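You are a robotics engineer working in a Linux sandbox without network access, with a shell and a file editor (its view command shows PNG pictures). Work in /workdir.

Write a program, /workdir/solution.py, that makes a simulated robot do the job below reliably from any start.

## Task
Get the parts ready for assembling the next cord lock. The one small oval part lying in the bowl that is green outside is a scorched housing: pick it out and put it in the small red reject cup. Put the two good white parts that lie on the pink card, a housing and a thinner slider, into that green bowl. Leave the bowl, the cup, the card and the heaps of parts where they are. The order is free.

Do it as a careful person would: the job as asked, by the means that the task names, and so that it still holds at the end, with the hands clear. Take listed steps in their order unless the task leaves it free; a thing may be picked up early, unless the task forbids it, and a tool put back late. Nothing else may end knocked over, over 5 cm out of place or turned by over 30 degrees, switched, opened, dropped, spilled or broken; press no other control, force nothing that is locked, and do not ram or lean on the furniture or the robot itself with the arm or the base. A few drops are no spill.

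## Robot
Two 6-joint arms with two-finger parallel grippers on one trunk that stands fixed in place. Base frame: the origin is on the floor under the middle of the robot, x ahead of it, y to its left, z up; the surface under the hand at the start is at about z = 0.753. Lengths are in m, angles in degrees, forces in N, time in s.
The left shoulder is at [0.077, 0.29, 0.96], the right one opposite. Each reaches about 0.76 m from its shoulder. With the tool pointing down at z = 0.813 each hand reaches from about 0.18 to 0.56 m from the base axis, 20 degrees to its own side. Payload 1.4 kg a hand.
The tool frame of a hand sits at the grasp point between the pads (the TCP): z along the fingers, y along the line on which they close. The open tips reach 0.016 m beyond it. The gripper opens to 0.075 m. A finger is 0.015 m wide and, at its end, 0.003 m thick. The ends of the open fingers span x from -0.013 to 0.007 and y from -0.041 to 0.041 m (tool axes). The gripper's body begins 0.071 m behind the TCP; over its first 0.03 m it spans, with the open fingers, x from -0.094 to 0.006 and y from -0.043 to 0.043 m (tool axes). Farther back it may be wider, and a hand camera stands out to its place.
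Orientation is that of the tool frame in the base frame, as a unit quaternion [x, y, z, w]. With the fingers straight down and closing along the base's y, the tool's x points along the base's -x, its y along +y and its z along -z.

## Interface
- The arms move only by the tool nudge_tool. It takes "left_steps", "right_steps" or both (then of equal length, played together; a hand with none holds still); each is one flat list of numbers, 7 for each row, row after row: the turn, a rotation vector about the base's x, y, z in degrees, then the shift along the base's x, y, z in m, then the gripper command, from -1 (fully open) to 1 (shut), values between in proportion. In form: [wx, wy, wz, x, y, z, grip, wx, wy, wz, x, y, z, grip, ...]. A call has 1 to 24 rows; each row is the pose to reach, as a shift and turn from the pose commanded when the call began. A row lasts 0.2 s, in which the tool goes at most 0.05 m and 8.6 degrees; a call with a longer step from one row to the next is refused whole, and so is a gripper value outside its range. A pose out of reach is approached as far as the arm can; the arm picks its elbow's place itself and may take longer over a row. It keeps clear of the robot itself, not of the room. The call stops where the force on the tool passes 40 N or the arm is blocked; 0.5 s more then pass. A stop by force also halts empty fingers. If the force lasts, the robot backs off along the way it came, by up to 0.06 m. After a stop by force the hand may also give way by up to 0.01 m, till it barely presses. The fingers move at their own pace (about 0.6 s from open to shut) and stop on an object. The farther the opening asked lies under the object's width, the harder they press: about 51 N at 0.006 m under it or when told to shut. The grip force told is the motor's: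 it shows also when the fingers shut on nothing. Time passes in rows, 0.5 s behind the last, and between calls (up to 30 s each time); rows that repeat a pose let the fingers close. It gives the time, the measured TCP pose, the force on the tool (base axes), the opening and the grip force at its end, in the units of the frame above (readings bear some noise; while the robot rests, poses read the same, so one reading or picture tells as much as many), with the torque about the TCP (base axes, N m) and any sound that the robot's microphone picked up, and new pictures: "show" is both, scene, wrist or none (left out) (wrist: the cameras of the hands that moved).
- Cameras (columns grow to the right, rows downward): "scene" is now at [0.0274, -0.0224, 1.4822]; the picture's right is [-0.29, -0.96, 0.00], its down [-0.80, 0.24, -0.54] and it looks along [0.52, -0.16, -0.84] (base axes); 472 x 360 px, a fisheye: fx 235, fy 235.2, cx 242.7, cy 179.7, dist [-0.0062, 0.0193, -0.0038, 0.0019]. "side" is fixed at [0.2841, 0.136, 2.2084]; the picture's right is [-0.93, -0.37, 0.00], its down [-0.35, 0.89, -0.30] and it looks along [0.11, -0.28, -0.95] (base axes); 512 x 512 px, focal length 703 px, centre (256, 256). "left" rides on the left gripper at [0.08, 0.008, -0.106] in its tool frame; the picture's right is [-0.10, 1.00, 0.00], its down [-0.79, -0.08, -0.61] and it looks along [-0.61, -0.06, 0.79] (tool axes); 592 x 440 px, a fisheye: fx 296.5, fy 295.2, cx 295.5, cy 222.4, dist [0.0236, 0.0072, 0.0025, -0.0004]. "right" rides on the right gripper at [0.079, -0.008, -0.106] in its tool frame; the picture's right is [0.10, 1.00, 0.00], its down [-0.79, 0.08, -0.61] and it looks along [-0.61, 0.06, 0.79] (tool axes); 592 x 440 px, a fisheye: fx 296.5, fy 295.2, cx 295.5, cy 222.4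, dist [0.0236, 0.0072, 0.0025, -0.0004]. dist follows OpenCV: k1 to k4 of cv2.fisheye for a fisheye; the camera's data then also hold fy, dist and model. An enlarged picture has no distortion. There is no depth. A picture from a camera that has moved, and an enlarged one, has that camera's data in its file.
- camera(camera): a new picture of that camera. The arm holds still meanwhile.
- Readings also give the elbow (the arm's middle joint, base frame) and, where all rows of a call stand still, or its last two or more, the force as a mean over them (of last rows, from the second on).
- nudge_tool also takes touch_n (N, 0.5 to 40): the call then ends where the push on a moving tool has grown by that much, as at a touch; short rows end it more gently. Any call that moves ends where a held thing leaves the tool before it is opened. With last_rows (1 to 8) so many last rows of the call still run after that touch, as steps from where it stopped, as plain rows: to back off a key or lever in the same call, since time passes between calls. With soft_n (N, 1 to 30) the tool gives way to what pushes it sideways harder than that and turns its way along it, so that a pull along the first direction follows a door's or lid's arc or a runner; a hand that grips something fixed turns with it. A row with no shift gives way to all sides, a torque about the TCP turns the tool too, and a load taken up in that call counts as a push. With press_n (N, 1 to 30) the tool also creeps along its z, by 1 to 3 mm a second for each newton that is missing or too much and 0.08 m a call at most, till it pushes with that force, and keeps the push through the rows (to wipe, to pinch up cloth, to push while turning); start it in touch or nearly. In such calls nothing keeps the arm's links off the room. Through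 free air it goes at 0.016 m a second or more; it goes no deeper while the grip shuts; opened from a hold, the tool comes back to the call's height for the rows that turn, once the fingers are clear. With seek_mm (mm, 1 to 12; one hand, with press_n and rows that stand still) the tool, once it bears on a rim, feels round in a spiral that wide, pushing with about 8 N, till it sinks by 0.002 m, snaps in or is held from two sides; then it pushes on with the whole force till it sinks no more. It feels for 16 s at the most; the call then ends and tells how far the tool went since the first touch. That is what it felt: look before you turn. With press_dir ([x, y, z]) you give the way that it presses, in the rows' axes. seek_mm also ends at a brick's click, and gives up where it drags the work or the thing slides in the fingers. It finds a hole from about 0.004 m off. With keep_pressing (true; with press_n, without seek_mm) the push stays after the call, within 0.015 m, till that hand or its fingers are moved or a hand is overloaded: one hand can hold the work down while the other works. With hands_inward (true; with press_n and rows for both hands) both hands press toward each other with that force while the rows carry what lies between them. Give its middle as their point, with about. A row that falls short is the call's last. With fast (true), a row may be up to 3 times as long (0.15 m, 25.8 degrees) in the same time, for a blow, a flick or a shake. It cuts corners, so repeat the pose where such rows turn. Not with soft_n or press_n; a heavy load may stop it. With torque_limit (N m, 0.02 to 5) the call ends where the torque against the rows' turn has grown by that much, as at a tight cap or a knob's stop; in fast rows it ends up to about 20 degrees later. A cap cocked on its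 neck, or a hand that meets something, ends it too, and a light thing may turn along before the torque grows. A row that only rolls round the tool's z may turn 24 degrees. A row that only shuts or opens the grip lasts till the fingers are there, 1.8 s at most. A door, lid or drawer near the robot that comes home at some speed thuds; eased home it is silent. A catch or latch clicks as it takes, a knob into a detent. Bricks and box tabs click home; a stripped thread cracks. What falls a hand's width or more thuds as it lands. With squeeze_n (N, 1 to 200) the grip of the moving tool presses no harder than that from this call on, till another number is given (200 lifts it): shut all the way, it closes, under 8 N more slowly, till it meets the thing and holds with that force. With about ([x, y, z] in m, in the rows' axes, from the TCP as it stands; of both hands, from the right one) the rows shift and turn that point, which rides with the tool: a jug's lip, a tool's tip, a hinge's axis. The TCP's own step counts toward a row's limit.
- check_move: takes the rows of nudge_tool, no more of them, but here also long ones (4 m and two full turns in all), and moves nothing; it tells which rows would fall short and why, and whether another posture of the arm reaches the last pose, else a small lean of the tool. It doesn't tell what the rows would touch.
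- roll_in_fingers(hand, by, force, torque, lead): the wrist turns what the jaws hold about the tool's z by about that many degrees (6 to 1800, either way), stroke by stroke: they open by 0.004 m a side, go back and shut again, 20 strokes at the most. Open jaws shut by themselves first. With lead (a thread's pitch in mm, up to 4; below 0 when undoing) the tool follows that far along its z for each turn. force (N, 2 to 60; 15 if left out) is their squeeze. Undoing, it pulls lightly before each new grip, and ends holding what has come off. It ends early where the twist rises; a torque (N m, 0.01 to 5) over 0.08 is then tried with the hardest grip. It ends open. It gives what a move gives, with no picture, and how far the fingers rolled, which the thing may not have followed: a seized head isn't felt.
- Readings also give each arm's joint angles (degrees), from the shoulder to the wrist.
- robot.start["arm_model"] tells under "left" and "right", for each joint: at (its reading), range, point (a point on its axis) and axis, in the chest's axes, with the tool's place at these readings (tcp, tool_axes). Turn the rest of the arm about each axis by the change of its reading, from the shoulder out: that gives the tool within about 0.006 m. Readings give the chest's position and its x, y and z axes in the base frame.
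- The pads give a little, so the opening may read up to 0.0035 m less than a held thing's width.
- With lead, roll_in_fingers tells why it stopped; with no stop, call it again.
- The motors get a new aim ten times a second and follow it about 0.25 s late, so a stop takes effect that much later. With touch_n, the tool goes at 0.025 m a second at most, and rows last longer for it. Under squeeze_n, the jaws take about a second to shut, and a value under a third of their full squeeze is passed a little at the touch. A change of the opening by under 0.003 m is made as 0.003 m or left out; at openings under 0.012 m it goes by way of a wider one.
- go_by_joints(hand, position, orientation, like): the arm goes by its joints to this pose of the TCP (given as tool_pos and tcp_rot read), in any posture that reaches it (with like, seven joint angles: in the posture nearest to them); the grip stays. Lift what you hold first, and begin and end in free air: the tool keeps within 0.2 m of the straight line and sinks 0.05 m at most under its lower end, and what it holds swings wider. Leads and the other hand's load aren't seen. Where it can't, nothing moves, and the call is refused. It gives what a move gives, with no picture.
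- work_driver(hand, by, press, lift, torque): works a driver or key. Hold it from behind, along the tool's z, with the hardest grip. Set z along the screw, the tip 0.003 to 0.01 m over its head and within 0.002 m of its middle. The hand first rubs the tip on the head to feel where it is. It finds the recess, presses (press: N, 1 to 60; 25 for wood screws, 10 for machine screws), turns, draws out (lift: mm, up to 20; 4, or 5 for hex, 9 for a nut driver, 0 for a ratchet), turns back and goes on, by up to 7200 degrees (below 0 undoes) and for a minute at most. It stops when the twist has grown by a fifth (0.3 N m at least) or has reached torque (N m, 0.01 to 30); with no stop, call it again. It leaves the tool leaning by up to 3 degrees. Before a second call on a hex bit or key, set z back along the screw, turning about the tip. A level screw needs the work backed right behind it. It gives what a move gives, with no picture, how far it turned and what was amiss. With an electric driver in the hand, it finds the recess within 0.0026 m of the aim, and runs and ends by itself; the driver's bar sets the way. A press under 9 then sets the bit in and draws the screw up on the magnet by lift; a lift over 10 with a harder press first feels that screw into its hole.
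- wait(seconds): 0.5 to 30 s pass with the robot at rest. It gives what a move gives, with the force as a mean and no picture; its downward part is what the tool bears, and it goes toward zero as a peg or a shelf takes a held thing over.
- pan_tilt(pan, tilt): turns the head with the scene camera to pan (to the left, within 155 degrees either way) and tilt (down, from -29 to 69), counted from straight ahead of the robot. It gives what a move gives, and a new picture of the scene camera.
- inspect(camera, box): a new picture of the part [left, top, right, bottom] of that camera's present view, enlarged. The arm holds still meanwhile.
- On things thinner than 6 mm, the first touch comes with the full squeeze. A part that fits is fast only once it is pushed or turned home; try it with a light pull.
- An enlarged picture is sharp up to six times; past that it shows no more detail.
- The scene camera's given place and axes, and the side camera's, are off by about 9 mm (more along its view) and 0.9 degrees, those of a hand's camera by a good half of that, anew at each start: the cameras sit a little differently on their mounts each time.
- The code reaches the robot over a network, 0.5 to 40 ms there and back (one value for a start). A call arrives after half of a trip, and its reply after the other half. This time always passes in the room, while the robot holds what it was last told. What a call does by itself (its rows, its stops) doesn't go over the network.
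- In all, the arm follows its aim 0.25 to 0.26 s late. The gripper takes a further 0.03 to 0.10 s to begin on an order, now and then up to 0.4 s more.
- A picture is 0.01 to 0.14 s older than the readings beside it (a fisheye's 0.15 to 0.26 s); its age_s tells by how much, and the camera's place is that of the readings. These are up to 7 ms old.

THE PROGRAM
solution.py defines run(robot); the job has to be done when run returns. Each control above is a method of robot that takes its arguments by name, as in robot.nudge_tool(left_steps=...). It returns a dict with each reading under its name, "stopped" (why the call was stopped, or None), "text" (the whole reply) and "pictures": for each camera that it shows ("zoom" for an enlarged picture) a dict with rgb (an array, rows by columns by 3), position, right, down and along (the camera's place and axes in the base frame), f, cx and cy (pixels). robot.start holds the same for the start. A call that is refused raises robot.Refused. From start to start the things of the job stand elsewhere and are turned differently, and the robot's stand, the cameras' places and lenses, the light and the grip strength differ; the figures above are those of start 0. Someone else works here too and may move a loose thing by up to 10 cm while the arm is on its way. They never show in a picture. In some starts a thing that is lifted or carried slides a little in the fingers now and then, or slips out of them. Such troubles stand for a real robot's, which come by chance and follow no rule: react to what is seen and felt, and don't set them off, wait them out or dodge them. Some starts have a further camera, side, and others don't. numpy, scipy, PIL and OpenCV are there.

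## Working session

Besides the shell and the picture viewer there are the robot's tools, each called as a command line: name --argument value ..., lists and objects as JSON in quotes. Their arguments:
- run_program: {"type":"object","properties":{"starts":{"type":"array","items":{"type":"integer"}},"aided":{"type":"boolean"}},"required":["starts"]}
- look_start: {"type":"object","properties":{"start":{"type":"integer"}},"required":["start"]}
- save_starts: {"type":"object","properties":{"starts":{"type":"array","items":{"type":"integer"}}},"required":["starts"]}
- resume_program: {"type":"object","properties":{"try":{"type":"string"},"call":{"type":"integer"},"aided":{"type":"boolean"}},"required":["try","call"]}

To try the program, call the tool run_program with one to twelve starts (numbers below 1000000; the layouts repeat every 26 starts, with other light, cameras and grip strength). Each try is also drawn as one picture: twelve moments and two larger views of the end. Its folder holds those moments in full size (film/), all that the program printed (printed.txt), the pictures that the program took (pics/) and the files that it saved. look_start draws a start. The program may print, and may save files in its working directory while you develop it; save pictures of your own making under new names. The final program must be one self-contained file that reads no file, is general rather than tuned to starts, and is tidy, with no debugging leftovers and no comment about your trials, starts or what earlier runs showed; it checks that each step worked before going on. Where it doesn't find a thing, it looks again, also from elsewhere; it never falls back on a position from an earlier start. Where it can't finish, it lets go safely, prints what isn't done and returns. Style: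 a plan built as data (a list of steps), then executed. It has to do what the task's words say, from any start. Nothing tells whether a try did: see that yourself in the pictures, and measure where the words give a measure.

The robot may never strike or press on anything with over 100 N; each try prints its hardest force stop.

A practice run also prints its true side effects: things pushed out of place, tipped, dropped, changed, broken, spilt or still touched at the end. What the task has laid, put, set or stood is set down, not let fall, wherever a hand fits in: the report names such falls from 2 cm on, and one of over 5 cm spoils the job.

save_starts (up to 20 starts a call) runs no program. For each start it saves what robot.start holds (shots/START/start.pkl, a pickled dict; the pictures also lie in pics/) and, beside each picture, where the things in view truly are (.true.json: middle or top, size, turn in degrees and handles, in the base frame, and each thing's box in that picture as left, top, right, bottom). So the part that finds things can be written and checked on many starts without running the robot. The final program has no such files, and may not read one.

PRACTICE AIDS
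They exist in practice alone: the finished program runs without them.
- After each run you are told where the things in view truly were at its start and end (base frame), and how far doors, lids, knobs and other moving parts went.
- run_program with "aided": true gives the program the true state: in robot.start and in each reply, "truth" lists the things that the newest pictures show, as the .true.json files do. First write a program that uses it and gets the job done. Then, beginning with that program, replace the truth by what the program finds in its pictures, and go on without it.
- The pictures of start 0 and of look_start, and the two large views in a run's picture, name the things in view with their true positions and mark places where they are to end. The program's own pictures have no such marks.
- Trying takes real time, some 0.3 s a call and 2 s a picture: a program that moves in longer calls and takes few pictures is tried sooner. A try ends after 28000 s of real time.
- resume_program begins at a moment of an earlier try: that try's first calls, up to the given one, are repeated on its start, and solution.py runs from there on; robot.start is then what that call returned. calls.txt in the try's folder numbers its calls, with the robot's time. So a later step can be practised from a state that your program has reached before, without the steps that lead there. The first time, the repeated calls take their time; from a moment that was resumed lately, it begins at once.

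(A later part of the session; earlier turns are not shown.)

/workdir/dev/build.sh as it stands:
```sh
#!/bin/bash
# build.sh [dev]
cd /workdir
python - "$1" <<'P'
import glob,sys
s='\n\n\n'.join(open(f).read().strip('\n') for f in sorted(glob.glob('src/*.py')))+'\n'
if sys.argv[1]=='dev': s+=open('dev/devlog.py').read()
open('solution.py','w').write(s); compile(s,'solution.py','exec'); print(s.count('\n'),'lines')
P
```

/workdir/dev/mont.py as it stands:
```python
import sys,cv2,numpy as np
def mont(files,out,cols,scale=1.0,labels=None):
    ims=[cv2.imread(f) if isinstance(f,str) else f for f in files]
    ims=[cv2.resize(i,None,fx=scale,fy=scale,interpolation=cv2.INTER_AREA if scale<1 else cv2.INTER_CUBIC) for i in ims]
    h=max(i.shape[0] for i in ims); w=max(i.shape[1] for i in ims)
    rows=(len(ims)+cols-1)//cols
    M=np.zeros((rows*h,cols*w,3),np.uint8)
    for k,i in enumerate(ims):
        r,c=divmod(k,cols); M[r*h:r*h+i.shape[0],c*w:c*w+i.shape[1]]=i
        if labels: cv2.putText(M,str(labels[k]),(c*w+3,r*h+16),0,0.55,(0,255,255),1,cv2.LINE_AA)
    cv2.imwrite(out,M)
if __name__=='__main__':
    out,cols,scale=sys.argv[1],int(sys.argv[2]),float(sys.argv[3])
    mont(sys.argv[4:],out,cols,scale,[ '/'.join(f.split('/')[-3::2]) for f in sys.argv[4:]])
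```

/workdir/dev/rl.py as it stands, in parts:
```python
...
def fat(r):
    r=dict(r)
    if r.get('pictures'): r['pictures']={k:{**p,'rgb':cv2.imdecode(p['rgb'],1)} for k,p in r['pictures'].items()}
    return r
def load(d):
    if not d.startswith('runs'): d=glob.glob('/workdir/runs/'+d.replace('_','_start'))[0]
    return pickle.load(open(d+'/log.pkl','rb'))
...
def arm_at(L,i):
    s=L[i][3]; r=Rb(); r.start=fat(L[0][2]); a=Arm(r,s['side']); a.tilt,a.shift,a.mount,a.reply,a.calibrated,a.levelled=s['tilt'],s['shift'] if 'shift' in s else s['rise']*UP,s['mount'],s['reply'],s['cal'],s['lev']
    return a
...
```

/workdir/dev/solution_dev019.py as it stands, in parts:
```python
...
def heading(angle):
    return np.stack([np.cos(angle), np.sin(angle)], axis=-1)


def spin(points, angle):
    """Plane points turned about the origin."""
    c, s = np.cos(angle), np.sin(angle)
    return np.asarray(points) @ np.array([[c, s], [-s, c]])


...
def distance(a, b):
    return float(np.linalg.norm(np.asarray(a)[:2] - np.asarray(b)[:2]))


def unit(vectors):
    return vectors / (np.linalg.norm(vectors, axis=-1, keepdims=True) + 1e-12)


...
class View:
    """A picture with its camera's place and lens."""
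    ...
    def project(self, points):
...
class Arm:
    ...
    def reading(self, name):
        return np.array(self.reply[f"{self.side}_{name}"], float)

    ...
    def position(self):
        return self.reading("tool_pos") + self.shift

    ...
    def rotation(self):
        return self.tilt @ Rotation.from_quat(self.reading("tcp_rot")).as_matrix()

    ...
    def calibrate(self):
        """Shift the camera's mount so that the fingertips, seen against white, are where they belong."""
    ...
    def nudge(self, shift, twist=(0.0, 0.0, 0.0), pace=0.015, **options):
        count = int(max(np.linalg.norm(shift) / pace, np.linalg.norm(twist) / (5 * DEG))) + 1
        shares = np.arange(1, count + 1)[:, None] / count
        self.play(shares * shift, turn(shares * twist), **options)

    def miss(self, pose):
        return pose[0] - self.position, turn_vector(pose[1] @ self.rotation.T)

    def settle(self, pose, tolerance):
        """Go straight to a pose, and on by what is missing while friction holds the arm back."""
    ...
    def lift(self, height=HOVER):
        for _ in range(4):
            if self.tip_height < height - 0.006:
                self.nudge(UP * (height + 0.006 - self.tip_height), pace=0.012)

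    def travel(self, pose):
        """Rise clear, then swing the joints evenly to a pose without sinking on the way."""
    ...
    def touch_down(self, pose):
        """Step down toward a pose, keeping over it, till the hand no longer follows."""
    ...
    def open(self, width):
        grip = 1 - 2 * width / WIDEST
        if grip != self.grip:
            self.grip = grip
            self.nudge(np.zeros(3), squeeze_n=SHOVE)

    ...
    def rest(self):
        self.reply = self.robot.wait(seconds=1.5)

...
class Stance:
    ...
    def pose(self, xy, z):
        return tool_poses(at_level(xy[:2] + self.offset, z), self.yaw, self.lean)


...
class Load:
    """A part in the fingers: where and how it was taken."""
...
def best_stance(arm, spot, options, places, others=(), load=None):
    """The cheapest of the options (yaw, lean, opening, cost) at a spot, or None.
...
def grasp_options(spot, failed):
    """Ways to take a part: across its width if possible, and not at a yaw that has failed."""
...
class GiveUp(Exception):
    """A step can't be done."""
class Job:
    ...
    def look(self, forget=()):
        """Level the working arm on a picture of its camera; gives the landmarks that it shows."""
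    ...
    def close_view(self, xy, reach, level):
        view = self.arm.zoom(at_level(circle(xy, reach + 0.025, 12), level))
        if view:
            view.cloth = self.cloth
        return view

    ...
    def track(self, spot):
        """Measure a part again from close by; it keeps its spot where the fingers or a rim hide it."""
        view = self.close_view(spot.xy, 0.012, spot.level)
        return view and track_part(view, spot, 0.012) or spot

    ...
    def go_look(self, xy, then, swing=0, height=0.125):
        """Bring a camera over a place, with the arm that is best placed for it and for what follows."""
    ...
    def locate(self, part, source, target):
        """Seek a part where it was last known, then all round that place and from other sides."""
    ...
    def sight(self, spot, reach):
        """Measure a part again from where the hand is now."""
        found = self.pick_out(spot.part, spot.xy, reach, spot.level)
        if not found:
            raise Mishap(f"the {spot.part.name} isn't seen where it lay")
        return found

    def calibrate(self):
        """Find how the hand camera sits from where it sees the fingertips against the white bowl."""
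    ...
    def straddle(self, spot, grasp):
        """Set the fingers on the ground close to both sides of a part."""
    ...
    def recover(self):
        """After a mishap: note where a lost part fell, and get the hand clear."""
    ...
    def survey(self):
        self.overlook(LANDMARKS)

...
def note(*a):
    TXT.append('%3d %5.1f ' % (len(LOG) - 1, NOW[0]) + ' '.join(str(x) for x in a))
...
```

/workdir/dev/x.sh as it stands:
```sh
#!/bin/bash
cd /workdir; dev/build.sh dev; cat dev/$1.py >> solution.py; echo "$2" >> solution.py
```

```bash
cd /workdir && cat > dev/x_shake.py <<'P'

def rel(job, spot):
    a = job.arm
    return mm(spin(spot.xy - (a.position + a.rotation @ HEEL)[:2], -np.arctan2(*(-a.rotation[1::-1, 0]))))
def trial(job, yaw, lean, sq, speed, ahead=0, legs=10):
    arm = job.arm
    spot = job.spots[SLIDER]
    if abs(spot.xy - job.places[CARD][:2])[1] > 0.06 or abs(spot.xy - job.places[CARD][:2])[0] > 0.036: raise GiveUp('off card')
    opts = [o for o in grasp_options(spot, []) if abs(o[1] - lean * DEG) < 0.01 and np.cos(o[0] - yaw * DEG) > 0.7]
    g = best_stance(arm, spot, opts, job.places, job.neighbours)
    if g is None: return print('no stance', yaw, lean)
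    g = replace(g, offset=heading(g.yaw) * ahead / 1000)
    note('TRIAL', st(g))
    arm.open(g.opening)
    if np.linalg.norm(arm.miss(g.pose(spot.xy, spot.stop))[1]) > 12 * DEG or distance(arm.position, spot.xy) > 0.03 or arm.tip_height > HOVER - 0.02:
        arm.travel(g.pose(spot.xy, HOVER)); job.look(); spot = job.sight(spot, 0.04)
    spot = job.straddle(spot, g); job.spots[SLIDER] = spot; load = Load(spot, g)
    out = [f'Y{yaw} L{lean} sq{sq} v{speed} a{ahead} rel {rel(job, spot)} roll {np.arcsin(arm.rotation[2, 1]) / DEG:.1f}']
    n = -1
    try:
        arm.open(load.width - 0.002)
        arm.grip = 1.0; arm.nudge(np.zeros(3), squeeze_n=sq)
        out.append('%.1f/%.0f' % (arm.opening * 1000, arm.reading('gripper_force')))
        t = job.track(spot); out.append('%s' % rel(job, t) if t is not spot else 'unseen')
        if arm.opening > 0.005:
            arm.nudge(UP * 0.03, pace=0.004); arm.lift(spot.stop + 0.022)
            ops = []
            for n in range(legs):
                goal = job.places[CARD][:2] + (0, 0.012 if n % 2 else -0.035)
                arm.nudge(arm.miss(g.pose(goal, spot.stop + 0.02))[0], pace=speed / 5); ops.append(round(arm.opening * 1000, 1))
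            out.append('ops %s %s' % (ops[0], ops[-1]))
            job.close_view(arm.position[:2], 0.012, spot.stop + 0.02)
            spot = replace(spot, xy=job.places[CARD][:2] - (0, 0.005))
            arm.settle(g.pose(spot.xy, spot.stop + 0.015), 0.005)
            arm.touch_down(g.pose(spot.xy, spot.stop)); out.append('OK')
    except Mishap as e:
        out.append(f'LOST in leg {n}'); spot = replace(spot, xy=arm.position[:2]); arm.rest()
    print(' | '.join(out))
    arm.open(g.opening); arm.lift(spot.stop + 0.03)
    job.spots[SLIDER] = job.sight(spot, 0.04)
def _run(robot):
    job = Job(robot); job.survey(); job.go_look(job.places[CARD], job.places[CARD]); job.calibrate(); job.locate(SLIDER, CARD, CARD)
    for t in TRIALS:
        try: trial(job, *t)
        except Mishap as e: print(t, e); job.recover(); job.locate(SLIDER, CARD, CARD)
P
dev/x.sh x_shake "TRIALS=[(90,20,12,0.07),(90,20,40,0.07),(90,20,4,0.07),(0,15,12,0.07),(0,15,40,0.07),(-90,0,40,0.07),(-90,0,4,0.07),(-90,0,12,0.07),(-90,10,12,0.07),(-90,0,12,0.03)]"
```

```text
1485 lines
```

run_program --starts '[16,2]' --aided true

```text
start 16: the program ran to its end; ended at 581 s after 439 calls; force stops 0; side effects: none; picture: runs/025_start16/film.png
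truly, at the start (base frame, m): scorched cord lock housing middle [0.43, 0.05, 0.761], turned 90.0 degrees; reject cup middle [0.414, -0.087, 0.768], turned -38.0 degrees; cord lock housing middle [0.53, -0.06, 0.754], turned 90.0 degrees; weighing bowl middle [0.43, 0.05, 0.775], turned 90.0 degrees; cord lock slider middle [0.531, -0.1, 0.753], turned 90.0 degrees; cord lock housing middle [0.77, -0.613, 0.768], turned 10.0 degrees; cord lock housing middle [0.745, -0.606, 0.766], turned -152.0 degrees; cord lock housing middle [0.77, -0.577, 0.763], turned 168.0 degrees; cord lock housing middle [0.759, -0.588, 0.769], turned 123.0 degrees; cord lock housing middle [0.783, -0.588, 0.767], turned 174.0 degrees; cord lock housing middle [0.742, -0.579, 0.765], turned 139.0 degrees; cord lock housing middle [0.712, -0.606, 0.759], turned -32.0 degrees; cord lock housing middle [0.731, -0.626, 0.766], turned -59.0 degrees; cord lock housing middle [0.764, -0.565, 0.77], turned 23.0 degrees; cord lock housing middle [0.752, -0.536, 0.757], turned -139.0 degrees; cord lock housing middle [0.742, -0.557, 0.76], turned 6.0 degrees
truly, at the end (base frame, m): scorched cord lock housing middle [0.43, 0.05, 0.761], turned 90.0 degrees; reject cup middle [0.414, -0.087, 0.768], turned -38.0 degrees; cord lock housing middle [0.53, -0.06, 0.754], turned 90.0 degrees; weighing bowl middle [0.43, 0.05, 0.775], turned 90.0 degrees; cord lock slider middle [0.533, -0.108, 0.753], turned 92.0 degrees; cord lock housing middle [0.77, -0.613, 0.768], turned 10.0 degrees; cord lock housing middle [0.745, -0.606, 0.766], turned -152.0 degrees; cord lock housing middle [0.77, -0.577, 0.763], turned 168.0 degrees; cord lock housing middle [0.759, -0.588, 0.769], turned 123.0 degrees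; cord lock housing middle [0.783, -0.588, 0.767], turned 174.0 degrees; cord lock housing middle [0.742, -0.579, 0.765], turned 139.0 degrees; cord lock housing middle [0.712, -0.606, 0.759], turned -32.0 degrees; cord lock housing middle [0.731, -0.626, 0.766], turned -59.0 degrees; cord lock housing middle [0.764, -0.565, 0.77], turned 23.0 degrees; cord lock housing middle [0.752, -0.536, 0.757], turned -139.0 degrees; cord lock housing middle [0.742, -0.557, 0.76], turned 6.0 degrees
Y90 L20 sq12 v0.07 a0 rel [2.  2.4] roll -0.5 | 13.3/12 | [2.  0.6] | ops 13.3 13.3 | OK
Y90 L20 sq40 v0.07 a0 rel [0.6 0.1] roll -0.4 | 13.0/31 | [0.5 0.2] | LOST in leg -1
Y90 L20 sq4 v0.07 a0 rel [-0.  -0.1] roll -0.3 | 13.7/7 | [0.3 0.2] | ops 13.7 13.7 | OK
Y0 L15 sq12 v0.07 a0 rel [-0.2  1. ] roll -0.2 | 22.0/13 | [-0.4  0.3] | LOST in leg 6
Y0 L15 sq40 v0.07 a0 rel [ 0.5 -0.5] roll -0.2 | 21.2/38 | [-0.2  0.1] | ops 21.2 21.2 | OK
Y-90 L0 sq40 v0.07 a0 rel [4.1 1.6] roll -0.3 | 13.3/39 | [4. 0.] | ops 13.3 13.3 | OK
Y-90 L0 sq4 v0.07 a0 rel [5. 1.] roll -0.3 | 13.7/6 | [ 5.1 -0.1] | ops 14.0 14.0 | OK
Y-90 L0 sq12 v0.07 a0 rel [6.5 1.4] roll -0.4 | 13.7/13 | [6.6 0. ] | ops 13.7 13.7 | OK
Y-90 L10 sq12 v0.07 a0 rel [ 3.1 -1.9] roll -0.5 | 13.7/15 | [ 3.6 -0.2] | LOST in leg 1
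Y-90 L0 sq12 v0.03 a0 rel [ 5.2 -0.3] roll -0.3 | 13.7/12 | [ 6.7 -0.2] | ops 13.7 13.7 | OK
robot s 581, calls 440, real s 981

start 2: the program ran to its end; ended at 538 s after 400 calls; force stops 0; side effects: none; picture: runs/025_start2/film.png
truly, at the start (base frame, m): scorched cord lock housing middle [0.43, 0.05, 0.761], turned 90.0 degrees; reject cup middle [0.333, -0.137, 0.768], turned -126.0 degrees; cord lock housing middle [0.53, -0.06, 0.754], turned 90.0 degrees; weighing bowl middle [0.43, 0.05, 0.775], turned 90.0 degrees; cord lock slider middle [0.531, -0.1, 0.753], turned 90.0 degrees; cord lock housing middle [0.77, -0.613, 0.768], turned 10.0 degrees; cord lock housing middle [0.745, -0.606, 0.766], turned -152.0 degrees; cord lock housing middle [0.737, -0.595, 0.76], turned -102.0 degrees; cord lock housing middle [0.77, -0.577, 0.763], turned 168.0 degrees; cord lock housing middle [0.759, -0.588, 0.769], turned 123.0 degrees; cord lock housing middle [0.783, -0.588, 0.767], turned 174.0 degrees; cord lock housing middle [0.742, -0.579, 0.765], turned 139.0 degrees; cord lock housing middle [0.712, -0.606, 0.759], turned -32.0 degrees; cord lock housing middle [0.764, -0.565, 0.77], turned 23.0 degrees; cord lock housing middle [0.752, -0.536, 0.757], turned -139.0 degrees; cord lock housing middle [0.742, -0.557, 0.76], turned 6.0 degrees
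truly, at the end (base frame, m): scorched cord lock housing middle [0.43, 0.05, 0.761], turned 90.0 degrees; reject cup middle [0.333, -0.137, 0.768], turned -126.0 degrees; cord lock housing middle [0.53, -0.06, 0.754], turned 90.0 degrees; weighing bowl middle [0.43, 0.05, 0.775], turned 90.0 degrees; cord lock slider middle [0.531, -0.107, 0.753], turned 15.0 degrees; cord lock housing middle [0.77, -0.613, 0.768], turned 10.0 degrees; cord lock housing middle [0.745, -0.606, 0.766], turned -152.0 degrees; cord lock housing middle [0.737, -0.595, 0.76], turned -102.0 degrees; cord lock housing middle [0.77, -0.577, 0.763], turned 168.0 degrees; cord lock housing middle [0.759, -0.588, 0.769], turned 123.0 degrees; cord lock housing middle [0.783, -0.588, 0.767], turned 174.0 degrees; cord lock housing middle [0.742, -0.579, 0.765], turned 139.0 degrees; cord lock housing middle [0.712, -0.606, 0.759], turned -32.0 degrees; cord lock housing middle [0.764, -0.565, 0.77], turned 23.0 degrees; cord lock housing middle [0.752, -0.536, 0.757], turned -139.0 degrees; cord lock housing middle [0.742, -0.557, 0.76], turned 6.0 degrees
Y90 L20 sq12 v0.07 a0 rel [0.6 1.7] roll -0.5 | 13.2/16 | [1.1 0.7] | LOST in leg 2
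Y90 L20 sq40 v0.07 a0 rel [-0.1 -0.6] roll -0.6 | 13.0/39 | [-0.8  0.5] | ops 13.0 13.0 | OK
Y90 L20 sq4 v0.07 a0 rel [1.  0.9] roll -0.5 | 13.5/7 | [1.  0.6] | ops 13.5 13.5 | OK
Y0 L15 sq12 v0.07 a0 rel [2.9 1.1] roll -0.3 | 22.0/10 | [2.1 0.3] | ops 22.0 22.0 | LOST in leg 9
Y0 L15 sq40 v0.07 a0 rel [1.7 0.5] roll -0.4 | 21.5/35 | [1.3 0.4] | LOST in leg 1
Y-90 L0 sq40 v0.07 a0 rel [8.1 0.3] roll -0.0 | 21.5/35 | [8.1 0.4] | ops 21.5 21.5 | OK
Y-90 L0 sq4 v0.07 a0 rel [6.  0.3] roll -0.0 | 22.0/7 | [6.1 0.6] | ops 22.0 22.0 | OK
Y-90 L0 sq12 v0.07 a0 rel [ 5.6 -1.7] roll 0.2 | 22.0/10 | [5.8 0.5] | ops 22.0 22.0 | OK
no stance -90 10
Y-90 L0 sq12 v0.03 a0 rel [ 5.3 -0.4] roll 0.0 | 22.0/11 | [5.4 0.2] | ops 22.0 22.0 | OK
robot s 538, calls 401, real s 888
```

```bash
cd /workdir && cat > dev/t_held.py <<'P'
import sys; sys.path.insert(0,'dev')
from rl import *
def toolimg(L,i):
    pic=list(fat(L[i][2])['pictures'].values())[0]; a=arm_at(L,i); v=View(pic)
    R=Rotation.from_quat(a.reading('tcp_rot')).as_matrix(); p=a.reading('tool_pos')
    e=a.eye; c=np.array([0.003,0,0.015]); al=unit(c-e.position); ri=unit(np.array([0,1,0.])-al*al[1]); dn=np.cross(al,ri)
    g=np.linspace(-0.014,0.014,280); P=c+g[None,:,None]*ri+g[:,None,None]*dn
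    px=v.project((P@R.T+p).reshape(-1,3)).reshape(280,280,2).astype(np.float32)
    return cv2.remap(pic['rgb'],px[...,0],px[...,1],cv2.INTER_CUBIC)[...,::-1].copy()
if __name__=='__main__':
    L=load(sys.argv[1]); out=[]; lab=[]; first=None
    for i,(n,k,r,s) in enumerate(L):
        if n=='inspect' and s and k['camera']!='scene':
            a=arm_at(L,i); held=L[i-1][0]=='nudge_tool' and L[i-1][1][a.side+'_steps'][-1]==1.0 and a.opening>0.005
            if held: out.append(toolimg(L,i)); lab.append(f'{i} h{(a.tip_height-TABLE)*1000:.0f}')
    mont(out,'dev/m1.png',6,0.9,lab)
P
python dev/t_held.py 025_16
```

```text
(no output)
```

View /workdir/dev/m1.png

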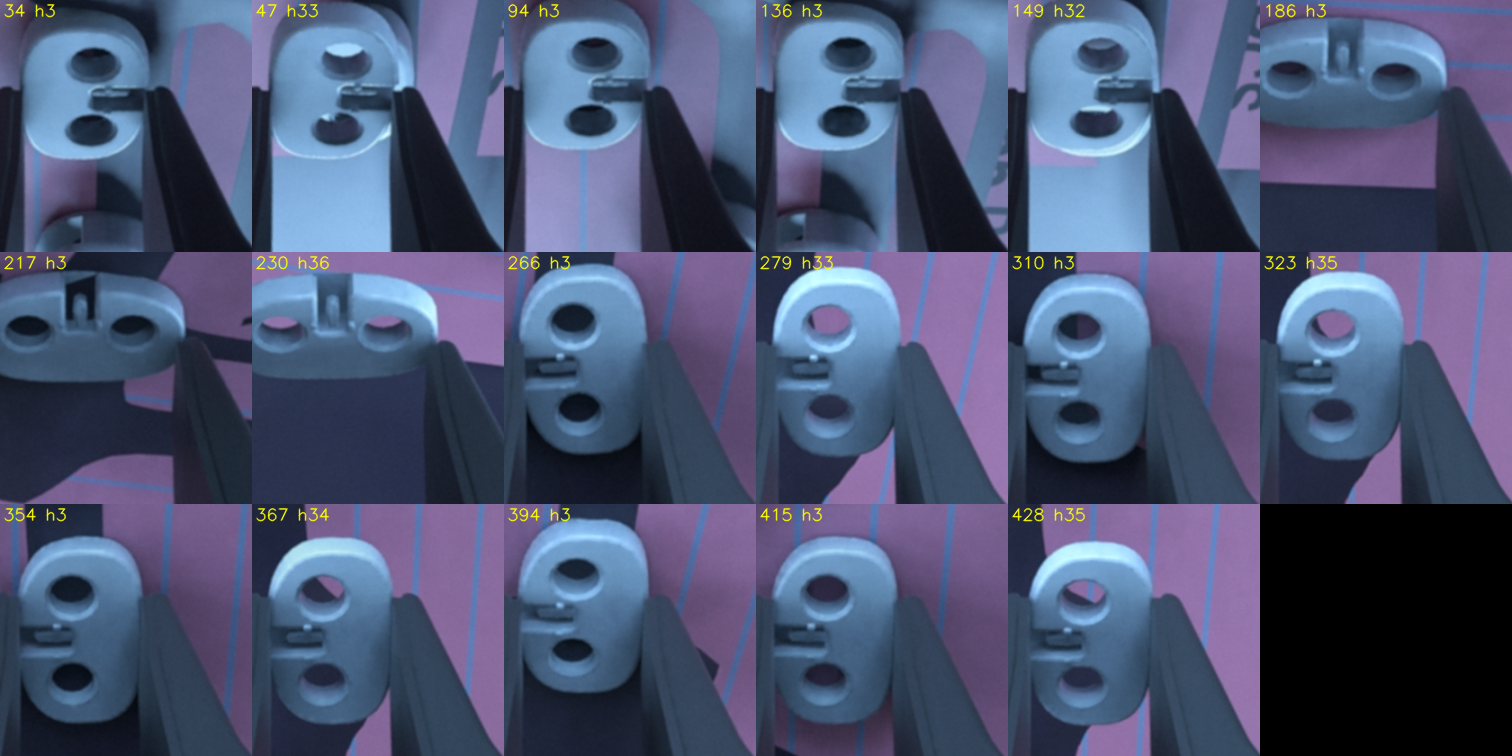

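```bash
cd /workdir && sed -i 's/legs=10/legs=16/' dev/x_shake.py && dev/x.sh x_shake "TRIALS=[(y,20,*c) for y in (90,0) for c in [(3,0.07,0),(12,0.02,0),(12,0.07,-2.5),(3,0.07,-2.5),(3,0.07,0),(12,0.02,0)]]"
```

```text
1485 lines
```

run_program --starts '[12,15,18,23]' --aided true

```text
start 12: the program ran to its end; ended at 1037 s after 700 calls; force stops 0; side effects: none; picture: runs/026_start12/film.png
truly, at the start (base frame, m): scorched cord lock housing middle [0.43, 0.05, 0.761], turned 90.0 degrees; reject cup middle [0.355, -0.105, 0.768], turned -107.0 degrees; cord lock housing middle [0.53, -0.06, 0.754], turned 90.0 degrees; weighing bowl middle [0.43, 0.05, 0.775], turned 90.0 degrees; cord lock slider middle [0.531, -0.1, 0.753], turned 90.0 degrees; cord lock housing middle [0.77, -0.613, 0.768], turned 10.0 degrees; cord lock housing middle [0.745, -0.606, 0.766], turned -152.0 degrees; cord lock housing middle [0.77, -0.577, 0.763], turned 168.0 degrees; cord lock housing middle [0.759, -0.588, 0.769], turned 123.0 degrees; cord lock housing middle [0.783, -0.588, 0.767], turned 174.0 degrees; cord lock housing middle [0.742, -0.579, 0.765], turned 139.0 degrees; cord lock housing middle [0.712, -0.606, 0.759], turned -32.0 degrees; cord lock housing middle [0.731, -0.626, 0.766], turned -59.0 degrees; cord lock housing middle [0.764, -0.565, 0.77], turned 23.0 degrees; cord lock housing middle [0.752, -0.536, 0.757], turned -139.0 degrees; cord lock housing middle [0.742, -0.557, 0.76], turned 6.0 degrees
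truly, at the end (base frame, m): scorched cord lock housing middle [0.43, 0.05, 0.761], turned 90.0 degrees; reject cup middle [0.355, -0.105, 0.768], turned -107.0 degrees; cord lock housing middle [0.53, -0.06, 0.754], turned 90.0 degrees; weighing bowl middle [0.43, 0.05, 0.775], turned 90.0 degrees; cord lock slider middle [0.534, -0.101, 0.753], turned 83.0 degrees; cord lock housing middle [0.731, -0.571, 0.753], turned 145.0 degrees; cord lock housing middle [0.77, -0.613, 0.768], turned 10.0 degrees; cord lock housing middle [0.745, -0.606, 0.766], turned -152.0 degrees; cord lock housing middle [0.77, -0.577, 0.763], turned 168.0 degrees; cord lock housing middle [0.759, -0.588, 0.769], turned 123.0 degrees; cord lock housing middle [0.783, -0.588, 0.767], turned 174.0 degrees; cord lock housing middle [0.742, -0.579, 0.765], turned 139.0 degrees; cord lock housing middle [0.712, -0.606, 0.759], turned -32.0 degrees; cord lock housing middle [0.764, -0.565, 0.77], turned 23.0 degrees; cord lock housing middle [0.752, -0.536, 0.757], turned -139.0 degrees; cord lock housing middle [0.742, -0.557, 0.76], turned 6.0 degrees
Y90 L20 sq3 v0.07 a0 rel [1.4 2. ] roll -0.6 | 13.6/6 | [0.9 0.7] | ops 13.6 13.6 | OK
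Y90 L20 sq12 v0.02 a0 rel [-0.1  2.6] roll -0.7 | 13.6/9 | [-0.2  0.2] | ops 13.6 13.6 | OK
Y90 L20 sq12 v0.07 a-2.5 rel [ 3.7 -1.2] roll -0.6 | 13.6/10 | [2.9 0.9] | LOST in leg -1
Y90 L20 sq3 v0.07 a-2.5 rel [ 3.3 -0.7] roll -0.5 | 13.9/6 | [2.8 0.4] | LOST in leg -1
Y90 L20 sq3 v0.07 a0 rel [ 0.3 -0.4] roll -0.5 | 13.6/7 | [-0.8  0.5] | ops 13.6 13.6 | OK
Y90 L20 sq12 v0.02 a0 rel [1.8 1.4] roll -0.5 | 13.6/10 | [1.8 0.4] | ops 13.6 13.6 | OK
Y0 L20 sq3 v0.07 a0 rel [-0.4  1.5] roll -0.1 | 21.7/6 | [-1.1  0.4] | ops 21.7 21.7 | OK
Y0 L20 sq12 v0.02 a0 rel [ 2.1 -1. ] roll -0.2 | 22.0/11 | [4.2 0.4] | ops 22.0 22.0 | OK
Y0 L20 sq12 v0.07 a-2.5 rel [1.8 2.1] roll -0.2 | 22.0/7 | [1.9 0.1] | ops 22.0 22.0 | OK
Y0 L20 sq3 v0.07 a-2.5 rel [3.5 2.1] roll -0.2 | 22.0/6 | [0.4 0.6] | ops 22.0 22.0 | OK
Y0 L20 sq3 v0.07 a0 rel [1.1 1.5] roll -0.3 | 22.0/8 | [1.4 0.2] | ops 22.0 22.0 | OK
Y0 L20 sq12 v0.02 a0 rel [-0.6  1.9] roll -0.5 | 21.4/9 | [-1.6  0.5] | ops 21.4 21.4 | OK
robot s 1037, calls 701, real s 1766

start 15: the program ran to its end; ended at 1082 s after 721 calls; force stops 0; side effects: none; picture: runs/026_start15/film.png
truly, at the start (base frame, m): scorched cord lock housing middle [0.43, 0.05, 0.761], turned 90.0 degrees; reject cup middle [0.309, -0.111, 0.768], turned 94.0 degrees; cord lock housing middle [0.53, -0.06, 0.754], turned 90.0 degrees; weighing bowl middle [0.43, 0.05, 0.775], turned 90.0 degrees; cord lock slider middle [0.531, -0.1, 0.753], turned 90.0 degrees; cord lock housing middle [0.77, -0.613, 0.768], turned 10.0 degrees; cord lock housing middle [0.745, -0.606, 0.766], turned -152.0 degrees; cord lock housing middle [0.77, -0.577, 0.763], turned 168.0 degrees; cord lock housing middle [0.759, -0.588, 0.769], turned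 123.0 degrees; cord lock housing middle [0.783, -0.588, 0.767], turned 174.0 degrees; cord lock housing middle [0.742, -0.579, 0.765], turned 139.0 degrees; cord lock housing middle [0.712, -0.606, 0.759], turned -32.0 degrees; cord lock housing middle [0.764, -0.565, 0.77], turned 23.0 degrees; cord lock housing middle [0.752, -0.536, 0.757], turned -139.0 degrees; cord lock housing middle [0.742, -0.557, 0.76], turned 6.0 degrees; cord lock housing middle [0.725, -0.614, 0.768], turned 114.0 degrees
truly, at the end (base frame, m): scorched cord lock housing middle [0.43, 0.05, 0.761], turned 90.0 degrees; reject cup middle [0.309, -0.111, 0.768], turned 94.0 degrees; cord lock housing middle [0.53, -0.06, 0.754], turned 90.0 degrees; weighing bowl middle [0.43, 0.05, 0.775], turned 90.0 degrees; cord lock slider middle [0.536, -0.102, 0.753], turned 85.0 degrees; cord lock housing middle [0.731, -0.571, 0.753], turned 145.0 degrees; cord lock housing middle [0.77, -0.613, 0.768], turned 10.0 degrees; cord lock housing middle [0.745, -0.606, 0.766], turned -152.0 degrees; cord lock housing middle [0.77, -0.577, 0.763], turned 168.0 degrees; cord lock housing middle [0.759, -0.588, 0.769], turned 123.0 degrees; cord lock housing middle [0.783, -0.588, 0.767], turned 174.0 degrees; cord lock housing middle [0.742, -0.579, 0.765], turned 139.0 degrees; cord lock housing middle [0.712, -0.606, 0.759], turned -32.0 degrees; cord lock housing middle [0.764, -0.565, 0.77], turned 23.0 degrees; cord lock housing middle [0.752, -0.536, 0.757], turned -139.0 degrees; cord lock housing middle [0.742, -0.557, 0.76], turned 6.0 degrees
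Y90 L20 sq3 v0.07 a0 rel [2.8 0.1] roll 0.2 | 13.8/7 | [2.7 0.2] | ops 13.9 13.9 | OK
Y90 L20 sq12 v0.02 a0 rel [-0.5 -0.7] roll 0.1 | 13.3/15 | [-1.3  0.2] | ops 13.3 13.3 | OK
Y90 L20 sq12 v0.07 a-2.5 rel [ 3.3 -0.5] roll 0.1 | 13.3/14 | [3.2 0.6] | ops 13.4 13.4 | OK
Y90 L20 sq3 v0.07 a-2.5 rel [ 3.1 -1.3] roll -0.0 | 13.8/6 | [2.6 0.1] | ops 13.8 13.8 | LOST in leg 15
Y90 L20 sq3 v0.07 a0 rel [2.6 2.5] roll -0.1 | 13.6/7 | [2.7 0.1] | ops 13.8 13.8 | OK
Y90 L20 sq12 v0.02 a0 rel [-1.  -0.1] roll 0.1 | 13.1/14 | [-1.1  0.3] | ops 13.1 13.1 | OK
Y0 L20 sq3 v0.07 a0 rel [1.3 1.6] roll 0.1 | 22.1/7 | [0.5 0.5] | ops 22.1 22.1 | OK
Y0 L20 sq12 v0.02 a0 rel [1.7 0.6] roll 0.0 | 21.9/13 | [1.  0.3] | ops 21.9 21.9 | OK
Y0 L20 sq12 v0.07 a-2.5 rel [ 2.8 -0.8] roll 0.0 | 21.8/15 | [3.4 0.2] | ops 21.9 21.9 | OK
Y0 L20 sq3 v0.07 a-2.5 rel [ 1.7 -1.4] roll 0.1 | 22.1/7 | [2.1 0.3] | ops 22.1 22.1 | OK
Y0 L20 sq3 v0.07 a0 rel [3.9 0.5] roll -0.0 | 22.1/7 | unseen | ops 22.2 22.2 | OK
Y0 L20 sq12 v0.02 a0 rel [2.4 0.1] roll 0.1 | 21.9/14 | [1.5 0.3] | ops 21.9 21.8 | OK
robot s 1082, calls 722, real s 1855

start 18: the program ran to its end; ended at 1008 s after 689 calls; force stops 0; side effects: none; picture: runs/026_start18/film.png
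truly, at the start (base frame, m): scorched cord lock housing middle [0.43, 0.05, 0.761], turned 90.0 degrees; reject cup middle [0.304, -0.1, 0.768], turned -115.0 degrees; cord lock housing middle [0.53, -0.06, 0.754], turned 90.0 degrees; weighing bowl middle [0.43, 0.05, 0.775], turned 90.0 degrees; cord lock slider middle [0.531, -0.1, 0.753], turned 90.0 degrees; cord lock housing middle [0.77, -0.613, 0.768], turned 10.0 degrees; cord lock housing middle [0.77, -0.577, 0.763], turned 168.0 degrees; cord lock housing middle [0.759, -0.588, 0.769], turned 123.0 degrees; cord lock housing middle [0.783, -0.588, 0.767], turned 174.0 degrees; cord lock housing middle [0.742, -0.579, 0.765], turned 139.0 degrees; cord lock housing middle [0.712, -0.606, 0.759], turned -32.0 degrees; cord lock housing middle [0.731, -0.626, 0.766], turned -59.0 degrees; cord lock housing middle [0.764, -0.565, 0.77], turned 23.0 degrees; cord lock housing middle [0.752, -0.536, 0.757], turned -139.0 degrees; cord lock housing middle [0.742, -0.557, 0.76], turned 6.0 degrees; cord lock housing middle [0.725, -0.614, 0.768], turned 114.0 degrees
truly, at the end (base frame, m): scorched cord lock housing middle [0.43, 0.05, 0.761], turned 90.0 degrees; reject cup middle [0.304, -0.1, 0.768], turned -115.0 degrees; cord lock housing middle [0.53, -0.06, 0.754], turned 90.0 degrees; weighing bowl middle [0.43, 0.05, 0.775], turned 90.0 degrees; cord lock slider middle [0.532, -0.101, 0.753], turned 69.0 degrees; cord lock housing middle [0.731, -0.571, 0.753], turned 145.0 degrees; cord lock housing middle [0.77, -0.613, 0.768], turned 10.0 degrees; cord lock housing middle [0.745, -0.606, 0.766], turned -152.0 degrees; cord lock housing middle [0.77, -0.577, 0.763], turned 168.0 degrees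; cord lock housing middle [0.759, -0.588, 0.769], turned 123.0 degrees; cord lock housing middle [0.783, -0.588, 0.767], turned 174.0 degrees; cord lock housing middle [0.742, -0.579, 0.765], turned 139.0 degrees; cord lock housing middle [0.712, -0.606, 0.759], turned -32.0 degrees; cord lock housing middle [0.731, -0.626, 0.766], turned -59.0 degrees; cord lock housing middle [0.764, -0.565, 0.77], turned 23.0 degrees; cord lock housing middle [0.752, -0.536, 0.757], turned -139.0 degrees
Y90 L20 sq3 v0.07 a0 rel [1.5 2.3] roll -0.4 | 13.5/6 | [0.9 0.8] | ops 13.5 13.5 | OK
Y90 L20 sq12 v0.02 a0 rel [0.2 0.5] roll -0.3 | 13.5/12 | [0.6 0.5] | ops 13.5 13.5 | OK
Y90 L20 sq12 v0.07 a-2.5 rel [ 3.7 -0.6] roll -0.3 | 13.8/10 | [3.6 0.7] | ops 13.8 13.8 | OK
Y90 L20 sq3 v0.07 a-2.5 rel [2.1 0.8] roll -0.3 | 13.5/6 | [2.8 0.4] | LOST in leg -1
Y90 L20 sq3 v0.07 a0 rel [3.5 1.7] roll -0.3 | 13.5/6 | [2.5 0.4] | LOST in leg -1
Y90 L20 sq12 v0.02 a0 rel [0.9 0.1] roll -0.4 | 13.5/9 | [0.2 0.5] | ops 13.5 13.5 | OK
Y0 L20 sq3 v0.07 a0 rel [0.4 1. ] roll 0.0 | 22.1/7 | [-0.1  0.5] | ops 22.1 22.1 | OK
Y0 L20 sq12 v0.02 a0 rel [-0.5  0.6] roll 0.1 | 21.6/11 | [-0.3  0.6] | ops 21.6 21.6 | OK
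Y0 L20 sq12 v0.07 a-2.5 rel [2.8 0.2] roll -0.0 | 21.8/12 | [3.5 0.7] | ops 21.8 21.8 | OK
Y0 L20 sq3 v0.07 a-2.5 rel [5.  0.9] roll 0.0 | 21.8/8 | [6.2 1.2] | ops 22.1 22.1 | OK
Y0 L20 sq3 v0.07 a0 rel [0.  1.6] roll 0.2 | 21.8/7 | [-0.1  0.5] | ops 21.8 21.8 | OK
Y0 L20 sq12 v0.02 a0 rel [-0.2  0.3] roll 0.2 | 21.6/10 | [-0.9  0.5] | ops 21.6 21.6 | OK
robot s 1008, calls 690, real s 1707

start 23: the program ran to its end; ended at 887 s after 614 calls; force stops 0; side effects: none; picture: runs/026_start23/film.png
truly, at the start (base frame, m): scorched cord lock housing middle [0.43, 0.05, 0.761], turned 90.0 degrees; reject cup middle [0.289, -0.164, 0.768], turned 17.0 degrees; cord lock housing middle [0.53, -0.06, 0.754], turned 90.0 degrees; weighing bowl middle [0.43, 0.05, 0.775], turned 90.0 degrees; cord lock slider middle [0.531, -0.1, 0.753], turned 90.0 degrees; cord lock housing middle [0.77, -0.613, 0.768], turned 10.0 degrees; cord lock housing middle [0.744, -0.606, 0.766], turned -152.0 degrees; cord lock housing middle [0.736, -0.595, 0.76], turned -102.0 degrees; cord lock housing middle [0.77, -0.577, 0.763], turned 168.0 degrees; cord lock housing middle [0.759, -0.589, 0.769], turned 123.0 degrees; cord lock housing middle [0.783, -0.588, 0.767], turned 174.0 degrees; cord lock housing middle [0.742, -0.579, 0.765], turned 139.0 degrees; cord lock housing middle [0.712, -0.607, 0.759], turned -32.0 degrees; cord lock housing middle [0.731, -0.627, 0.766], turned -59.0 degrees; cord lock housing middle [0.764, -0.565, 0.77], turned 23.0 degrees; cord lock housing middle [0.752, -0.536, 0.757], turned -139.0 degrees
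truly, at the end (base frame, m): scorched cord lock housing middle [0.43, 0.05, 0.761], turned 90.0 degrees; reject cup middle [0.289, -0.164, 0.768], turned 17.0 degrees; cord lock housing middle [0.53, -0.061, 0.754], turned 89.0 degrees; weighing bowl middle [0.43, 0.05, 0.775], turned 90.0 degrees; cord lock slider middle [0.557, -0.103, 0.753], turned 94.0 degrees; cord lock housing middle [0.731, -0.571, 0.753], turned 145.0 degrees; cord lock housing middle [0.77, -0.613, 0.768], turned 10.0 degrees; cord lock housing middle [0.744, -0.606, 0.766], turned -152.0 degrees; cord lock housing middle [0.736, -0.595, 0.76], turned -102.0 degrees; cord lock housing middle [0.77, -0.577, 0.763], turned 168.0 degrees; cord lock housing middle [0.759, -0.589, 0.769], turned 123.0 degrees; cord lock housing middle [0.783, -0.588, 0.767], turned 174.0 degrees; cord lock housing middle [0.742, -0.579, 0.765], turned 139.0 degrees; cord lock housing middle [0.712, -0.607, 0.759], turned -32.0 degrees; cord lock housing middle [0.731, -0.627, 0.766], turned -59.0 degrees; cord lock housing middle [0.764, -0.565, 0.77], turned 23.0 degrees
Y90 L20 sq3 v0.07 a0 rel [1.9 2.9] roll -0.3 | 13.6/8 | [-0.   0.3] | ops 13.6 13.6 | OK
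Y90 L20 sq12 v0.02 a0 rel [0.4 0.5] roll -0.3 | 13.4/11 | [0.1 0.2] | ops 13.4 13.4 | OK
Y90 L20 sq12 v0.07 a-2.5 rel [3.2 0.6] roll -0.3 | 13.4/15 | [3.3 0.4] | LOST in leg -1
Y90 L20 sq3 v0.07 a-2.5 rel [2.2 1.7] roll -0.2 | 13.4/7 | [-2.1  0.8] | ops 13.4 13.4 | OK
Y90 L20 sq3 v0.07 a0 rel [0.1 0.8] roll -0.3 | 13.8/6 | [0.5 0.6] | ops 13.6 13.6 | OK
Y90 L20 sq12 v0.02 a0 rel [-0.7  0.9] roll -0.3 | 13.1/15 | [-0.8  0.5] | ops 13.1 13.1 | OK
Y0 L20 sq3 v0.07 a0 rel [0.7 1.4] roll -0.3 | 22.1/7 | [0.1 0.4] | ops 22.1 22.1 | OK
Y0 L20 sq12 v0.02 a0 rel [0.2 0.4] roll -0.3 | 21.6/12 | [-0.5  0.4] | ops 21.6 21.4 | OK
Y0 L20 sq12 v0.07 a-2.5 rel [ 6.3 -1.4] roll -0.5 | 0.0/11 | unseen
Y0 L20 sq3 v0.07 a-2.5 rel [3.4 1.5] roll -0.3 | 22.1/7 | [1.  0.1] | ops 22.1 22.1 | OK
Y0 L20 sq3 v0.07 a0 rel [2.9 0.5] roll -0.2 | 22.1/8 | [3.1 0.5] | ops 22.1 22.1 | OK
Y0 L20 sq12 v0.02 a0 rel [ 2.5 -1.4] roll -0.4 | 0.0/2 | unseen
robot s 887, calls 615, real s 1498
```

```bash
cd /workdir && sed -n '/^ 32 /,/^ 48 /p' runs/019_start19/notes.txt | cut -c1-190; python - <<'P'
import pickle
L=pickle.load(open('runs/019_start19/log.pkl','rb'))
print(L[35][2]['text'])
print(L[0][2]['arm_model']['right'])
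P
```

```text
 32  38.8    nudge [ 0.   0.  22.9] got [ 0.1  0.2 22.8] tw [0. 0. 0.] tip z 85.9 F [ 0.1  0.3 -2.6] op 16.3
 32  38.8 -- put_in
 34  41.8    nudge [-13.3  -0.4  -6. ] got [-0.2 -0.2 -0.5] tw [-0.1 -0.  -1.6] tip z 85.5 F [ 2.7  2.  -0.9] op 16.3
 35  42.5    nudge [-13.1  -0.2  -5.5] got [0. 0. 0.] tw [-0.1 -0.  -1.6] tip z 85.5 F [ 3.3  1.4 -1. ] op 16.3
 36  43.2    nudge [-13.1  -0.2  -5.5] got [0. 0. 0.] tw [-0.1 -0.  -1.6] tip z 85.5 F [2.3 0.5 0.3] op 16.3
 37  44.0    nudge [-13.1  -0.2  -5.5] got [0. 0. 0.] tw [-0.1 -0.  -1.6] tip z 85.5 F [3.1 0.7 0.5] op 16.3
 38  44.7    nudge [-13.1  -0.2  -5.5] got [0. 0. 0.] tw [-0.1 -0.  -1.6] tip z 85.5 F [ 1.8  1.3 -0.4] op 16.3
 39  45.4    nudge [-13.1  -0.2  -5.5] got [0. 0. 0.] tw [-0.1 -0.  -1.6] tip z 85.5 F [ 2.7  1.1 -0.6] op 16.3
 39  45.4 !! travel the right arm doesn't get to its place
 39  45.4 -- recover
 40  47.4 -- put_in
 41  48.2    nudge [-13.1  -0.2  -5.5] got [0. 0. 0.] tw [-0.1 -0.  -1.6] tip z 85.5 F [2.6 2.  0. ] op 16.3
 42  48.9    nudge [-13.1  -0.2  -5.5] got [0. 0. 0.] tw [-0.1 -0.  -1.6] tip z 85.5 F [ 1.8  1.  -0.2] op 16.3
 43  49.6    nudge [-13.1  -0.2  -5.5] got [0. 0. 0.] tw [-0.1 -0.  -1.6] tip z 85.5 F [ 2.5  1.1 -0.3] op 16.3
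 44  50.3    nudge [-13.1  -0.2  -5.5] got [0. 0. 0.] tw [-0.1 -0.  -1.6] tip z 85.5 F [3.4 1.7 0.4] op 16.3
 45  51.0    nudge [-13.1  -0.2  -5.5] got [0. 0. 0.] tw [-0.1 -0.  -1.6] tip z 85.5 F [2.4 0.5 0.1] op 16.3
 46  51.8    nudge [-13.1  -0.2  -5.5] got [0. 0. 0.] tw [-0.1 -0.  -1.6] tip z 85.5 F [ 2.3  0.9 -0.1] op 16.3
 46  51.8 !! travel the right arm doesn't get to its place
 46  51.8 -- recover
 47  53.8 -- put_in
 48  54.5    nudge [-13.1  -0.2  -5.5] got [0. 0. 0.] tw [-0.1 -0.  -1.6] tip z 85.5 F [2.3 0.9 0.5] op 16.3
time_s: 42.5
left_tool_pos: [0.2505, 0.4191, 1.0224]
left_tcp_rot: [-0.001, 1.0, -0.003, -0.006]
left_contact_force: [-1.1, -0.8, -2.4]
left_ft_torque: [0.04, 0.0, 0.04]
left_opening: 0.0749
left_gripper_force: 0.1
left_joint angles: [-26.9, -0.7, 0.0, 95.8, 85.7, 90.1, -26.8]
left_elbow: [0.0749, 0.3081, 1.2241]
right_tool_pos: [0.209, -0.2149, 0.8488]
right_tcp_rot: [-0.287, 0.958, 0.008, 0.016]
right_contact_force: [3.3, 1.4, -1.0]
right_ft_torque: [0.0, 0.06, 0.05]
right_opening: 0.0163
right_gripper_force: 10.1
right_joint angles: [30.0, -6.0, 0.0, 141.4, 42.7, 89.5, -3.3]
right_elbow: [0.0531, -0.3039, 1.2228]
right hand out of reach, approached as far as the arm can: row 1 (row 1: the arm would meet the robot's body; short by 0.014 m and 2.0 degrees)
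right joints allow a turn about the tool's z of: [130.0, -120.0]
chest position: [-0.0001, 0.0, 0.96]
chest axes: [[1.0, 0.0, 0.0], [0.0, 1.0, 0.0], [0.0, 0.0, 1.0]]
head pan, tilt: [-42.3, 59.5]
{'at': [-17.11, 3.65, 0.0, 97.64, 78.48, 90.35, -17.63], 'range': [[-148.0, 173.0], [-88.0, 118.0], [0.0, 0.0], [2.0, 175.0], [-88.0, 88.0], [2.0, 178.0], [-118.0, 118.0]], 'point': [[0.06, -0.3, -0.0409], [0.0791, -0.3059, 0.0], [0.0791, -0.3059, 0.0], [0.0952, -0.3108, 0.2635], [0.336, -0.385, 0.2744], [0.374, -0.3967, 0.2005], [0.3364, -0.3853, 0.1651]], 'axis': [[0.0, 0.0, 1.0], [0.2943, 0.9557, 0.0], [0.0, 0.0, 0.0], [0.2943, 0.9557, 0.0], [0.2943, 0.9557, 0.0], [-0.9557, 0.2943, -0.004], [0.002, -0.007, -1.0]], 'slides': [False, False, False, False, False, False, False], 'tcp': [0.2926, -0.3866, 0.034], 'tool_axes': [[-1.0, -0.009, -0.002], [-0.009, 0.9999, -0.007], [0.002, -0.007, -1.0]]}
```

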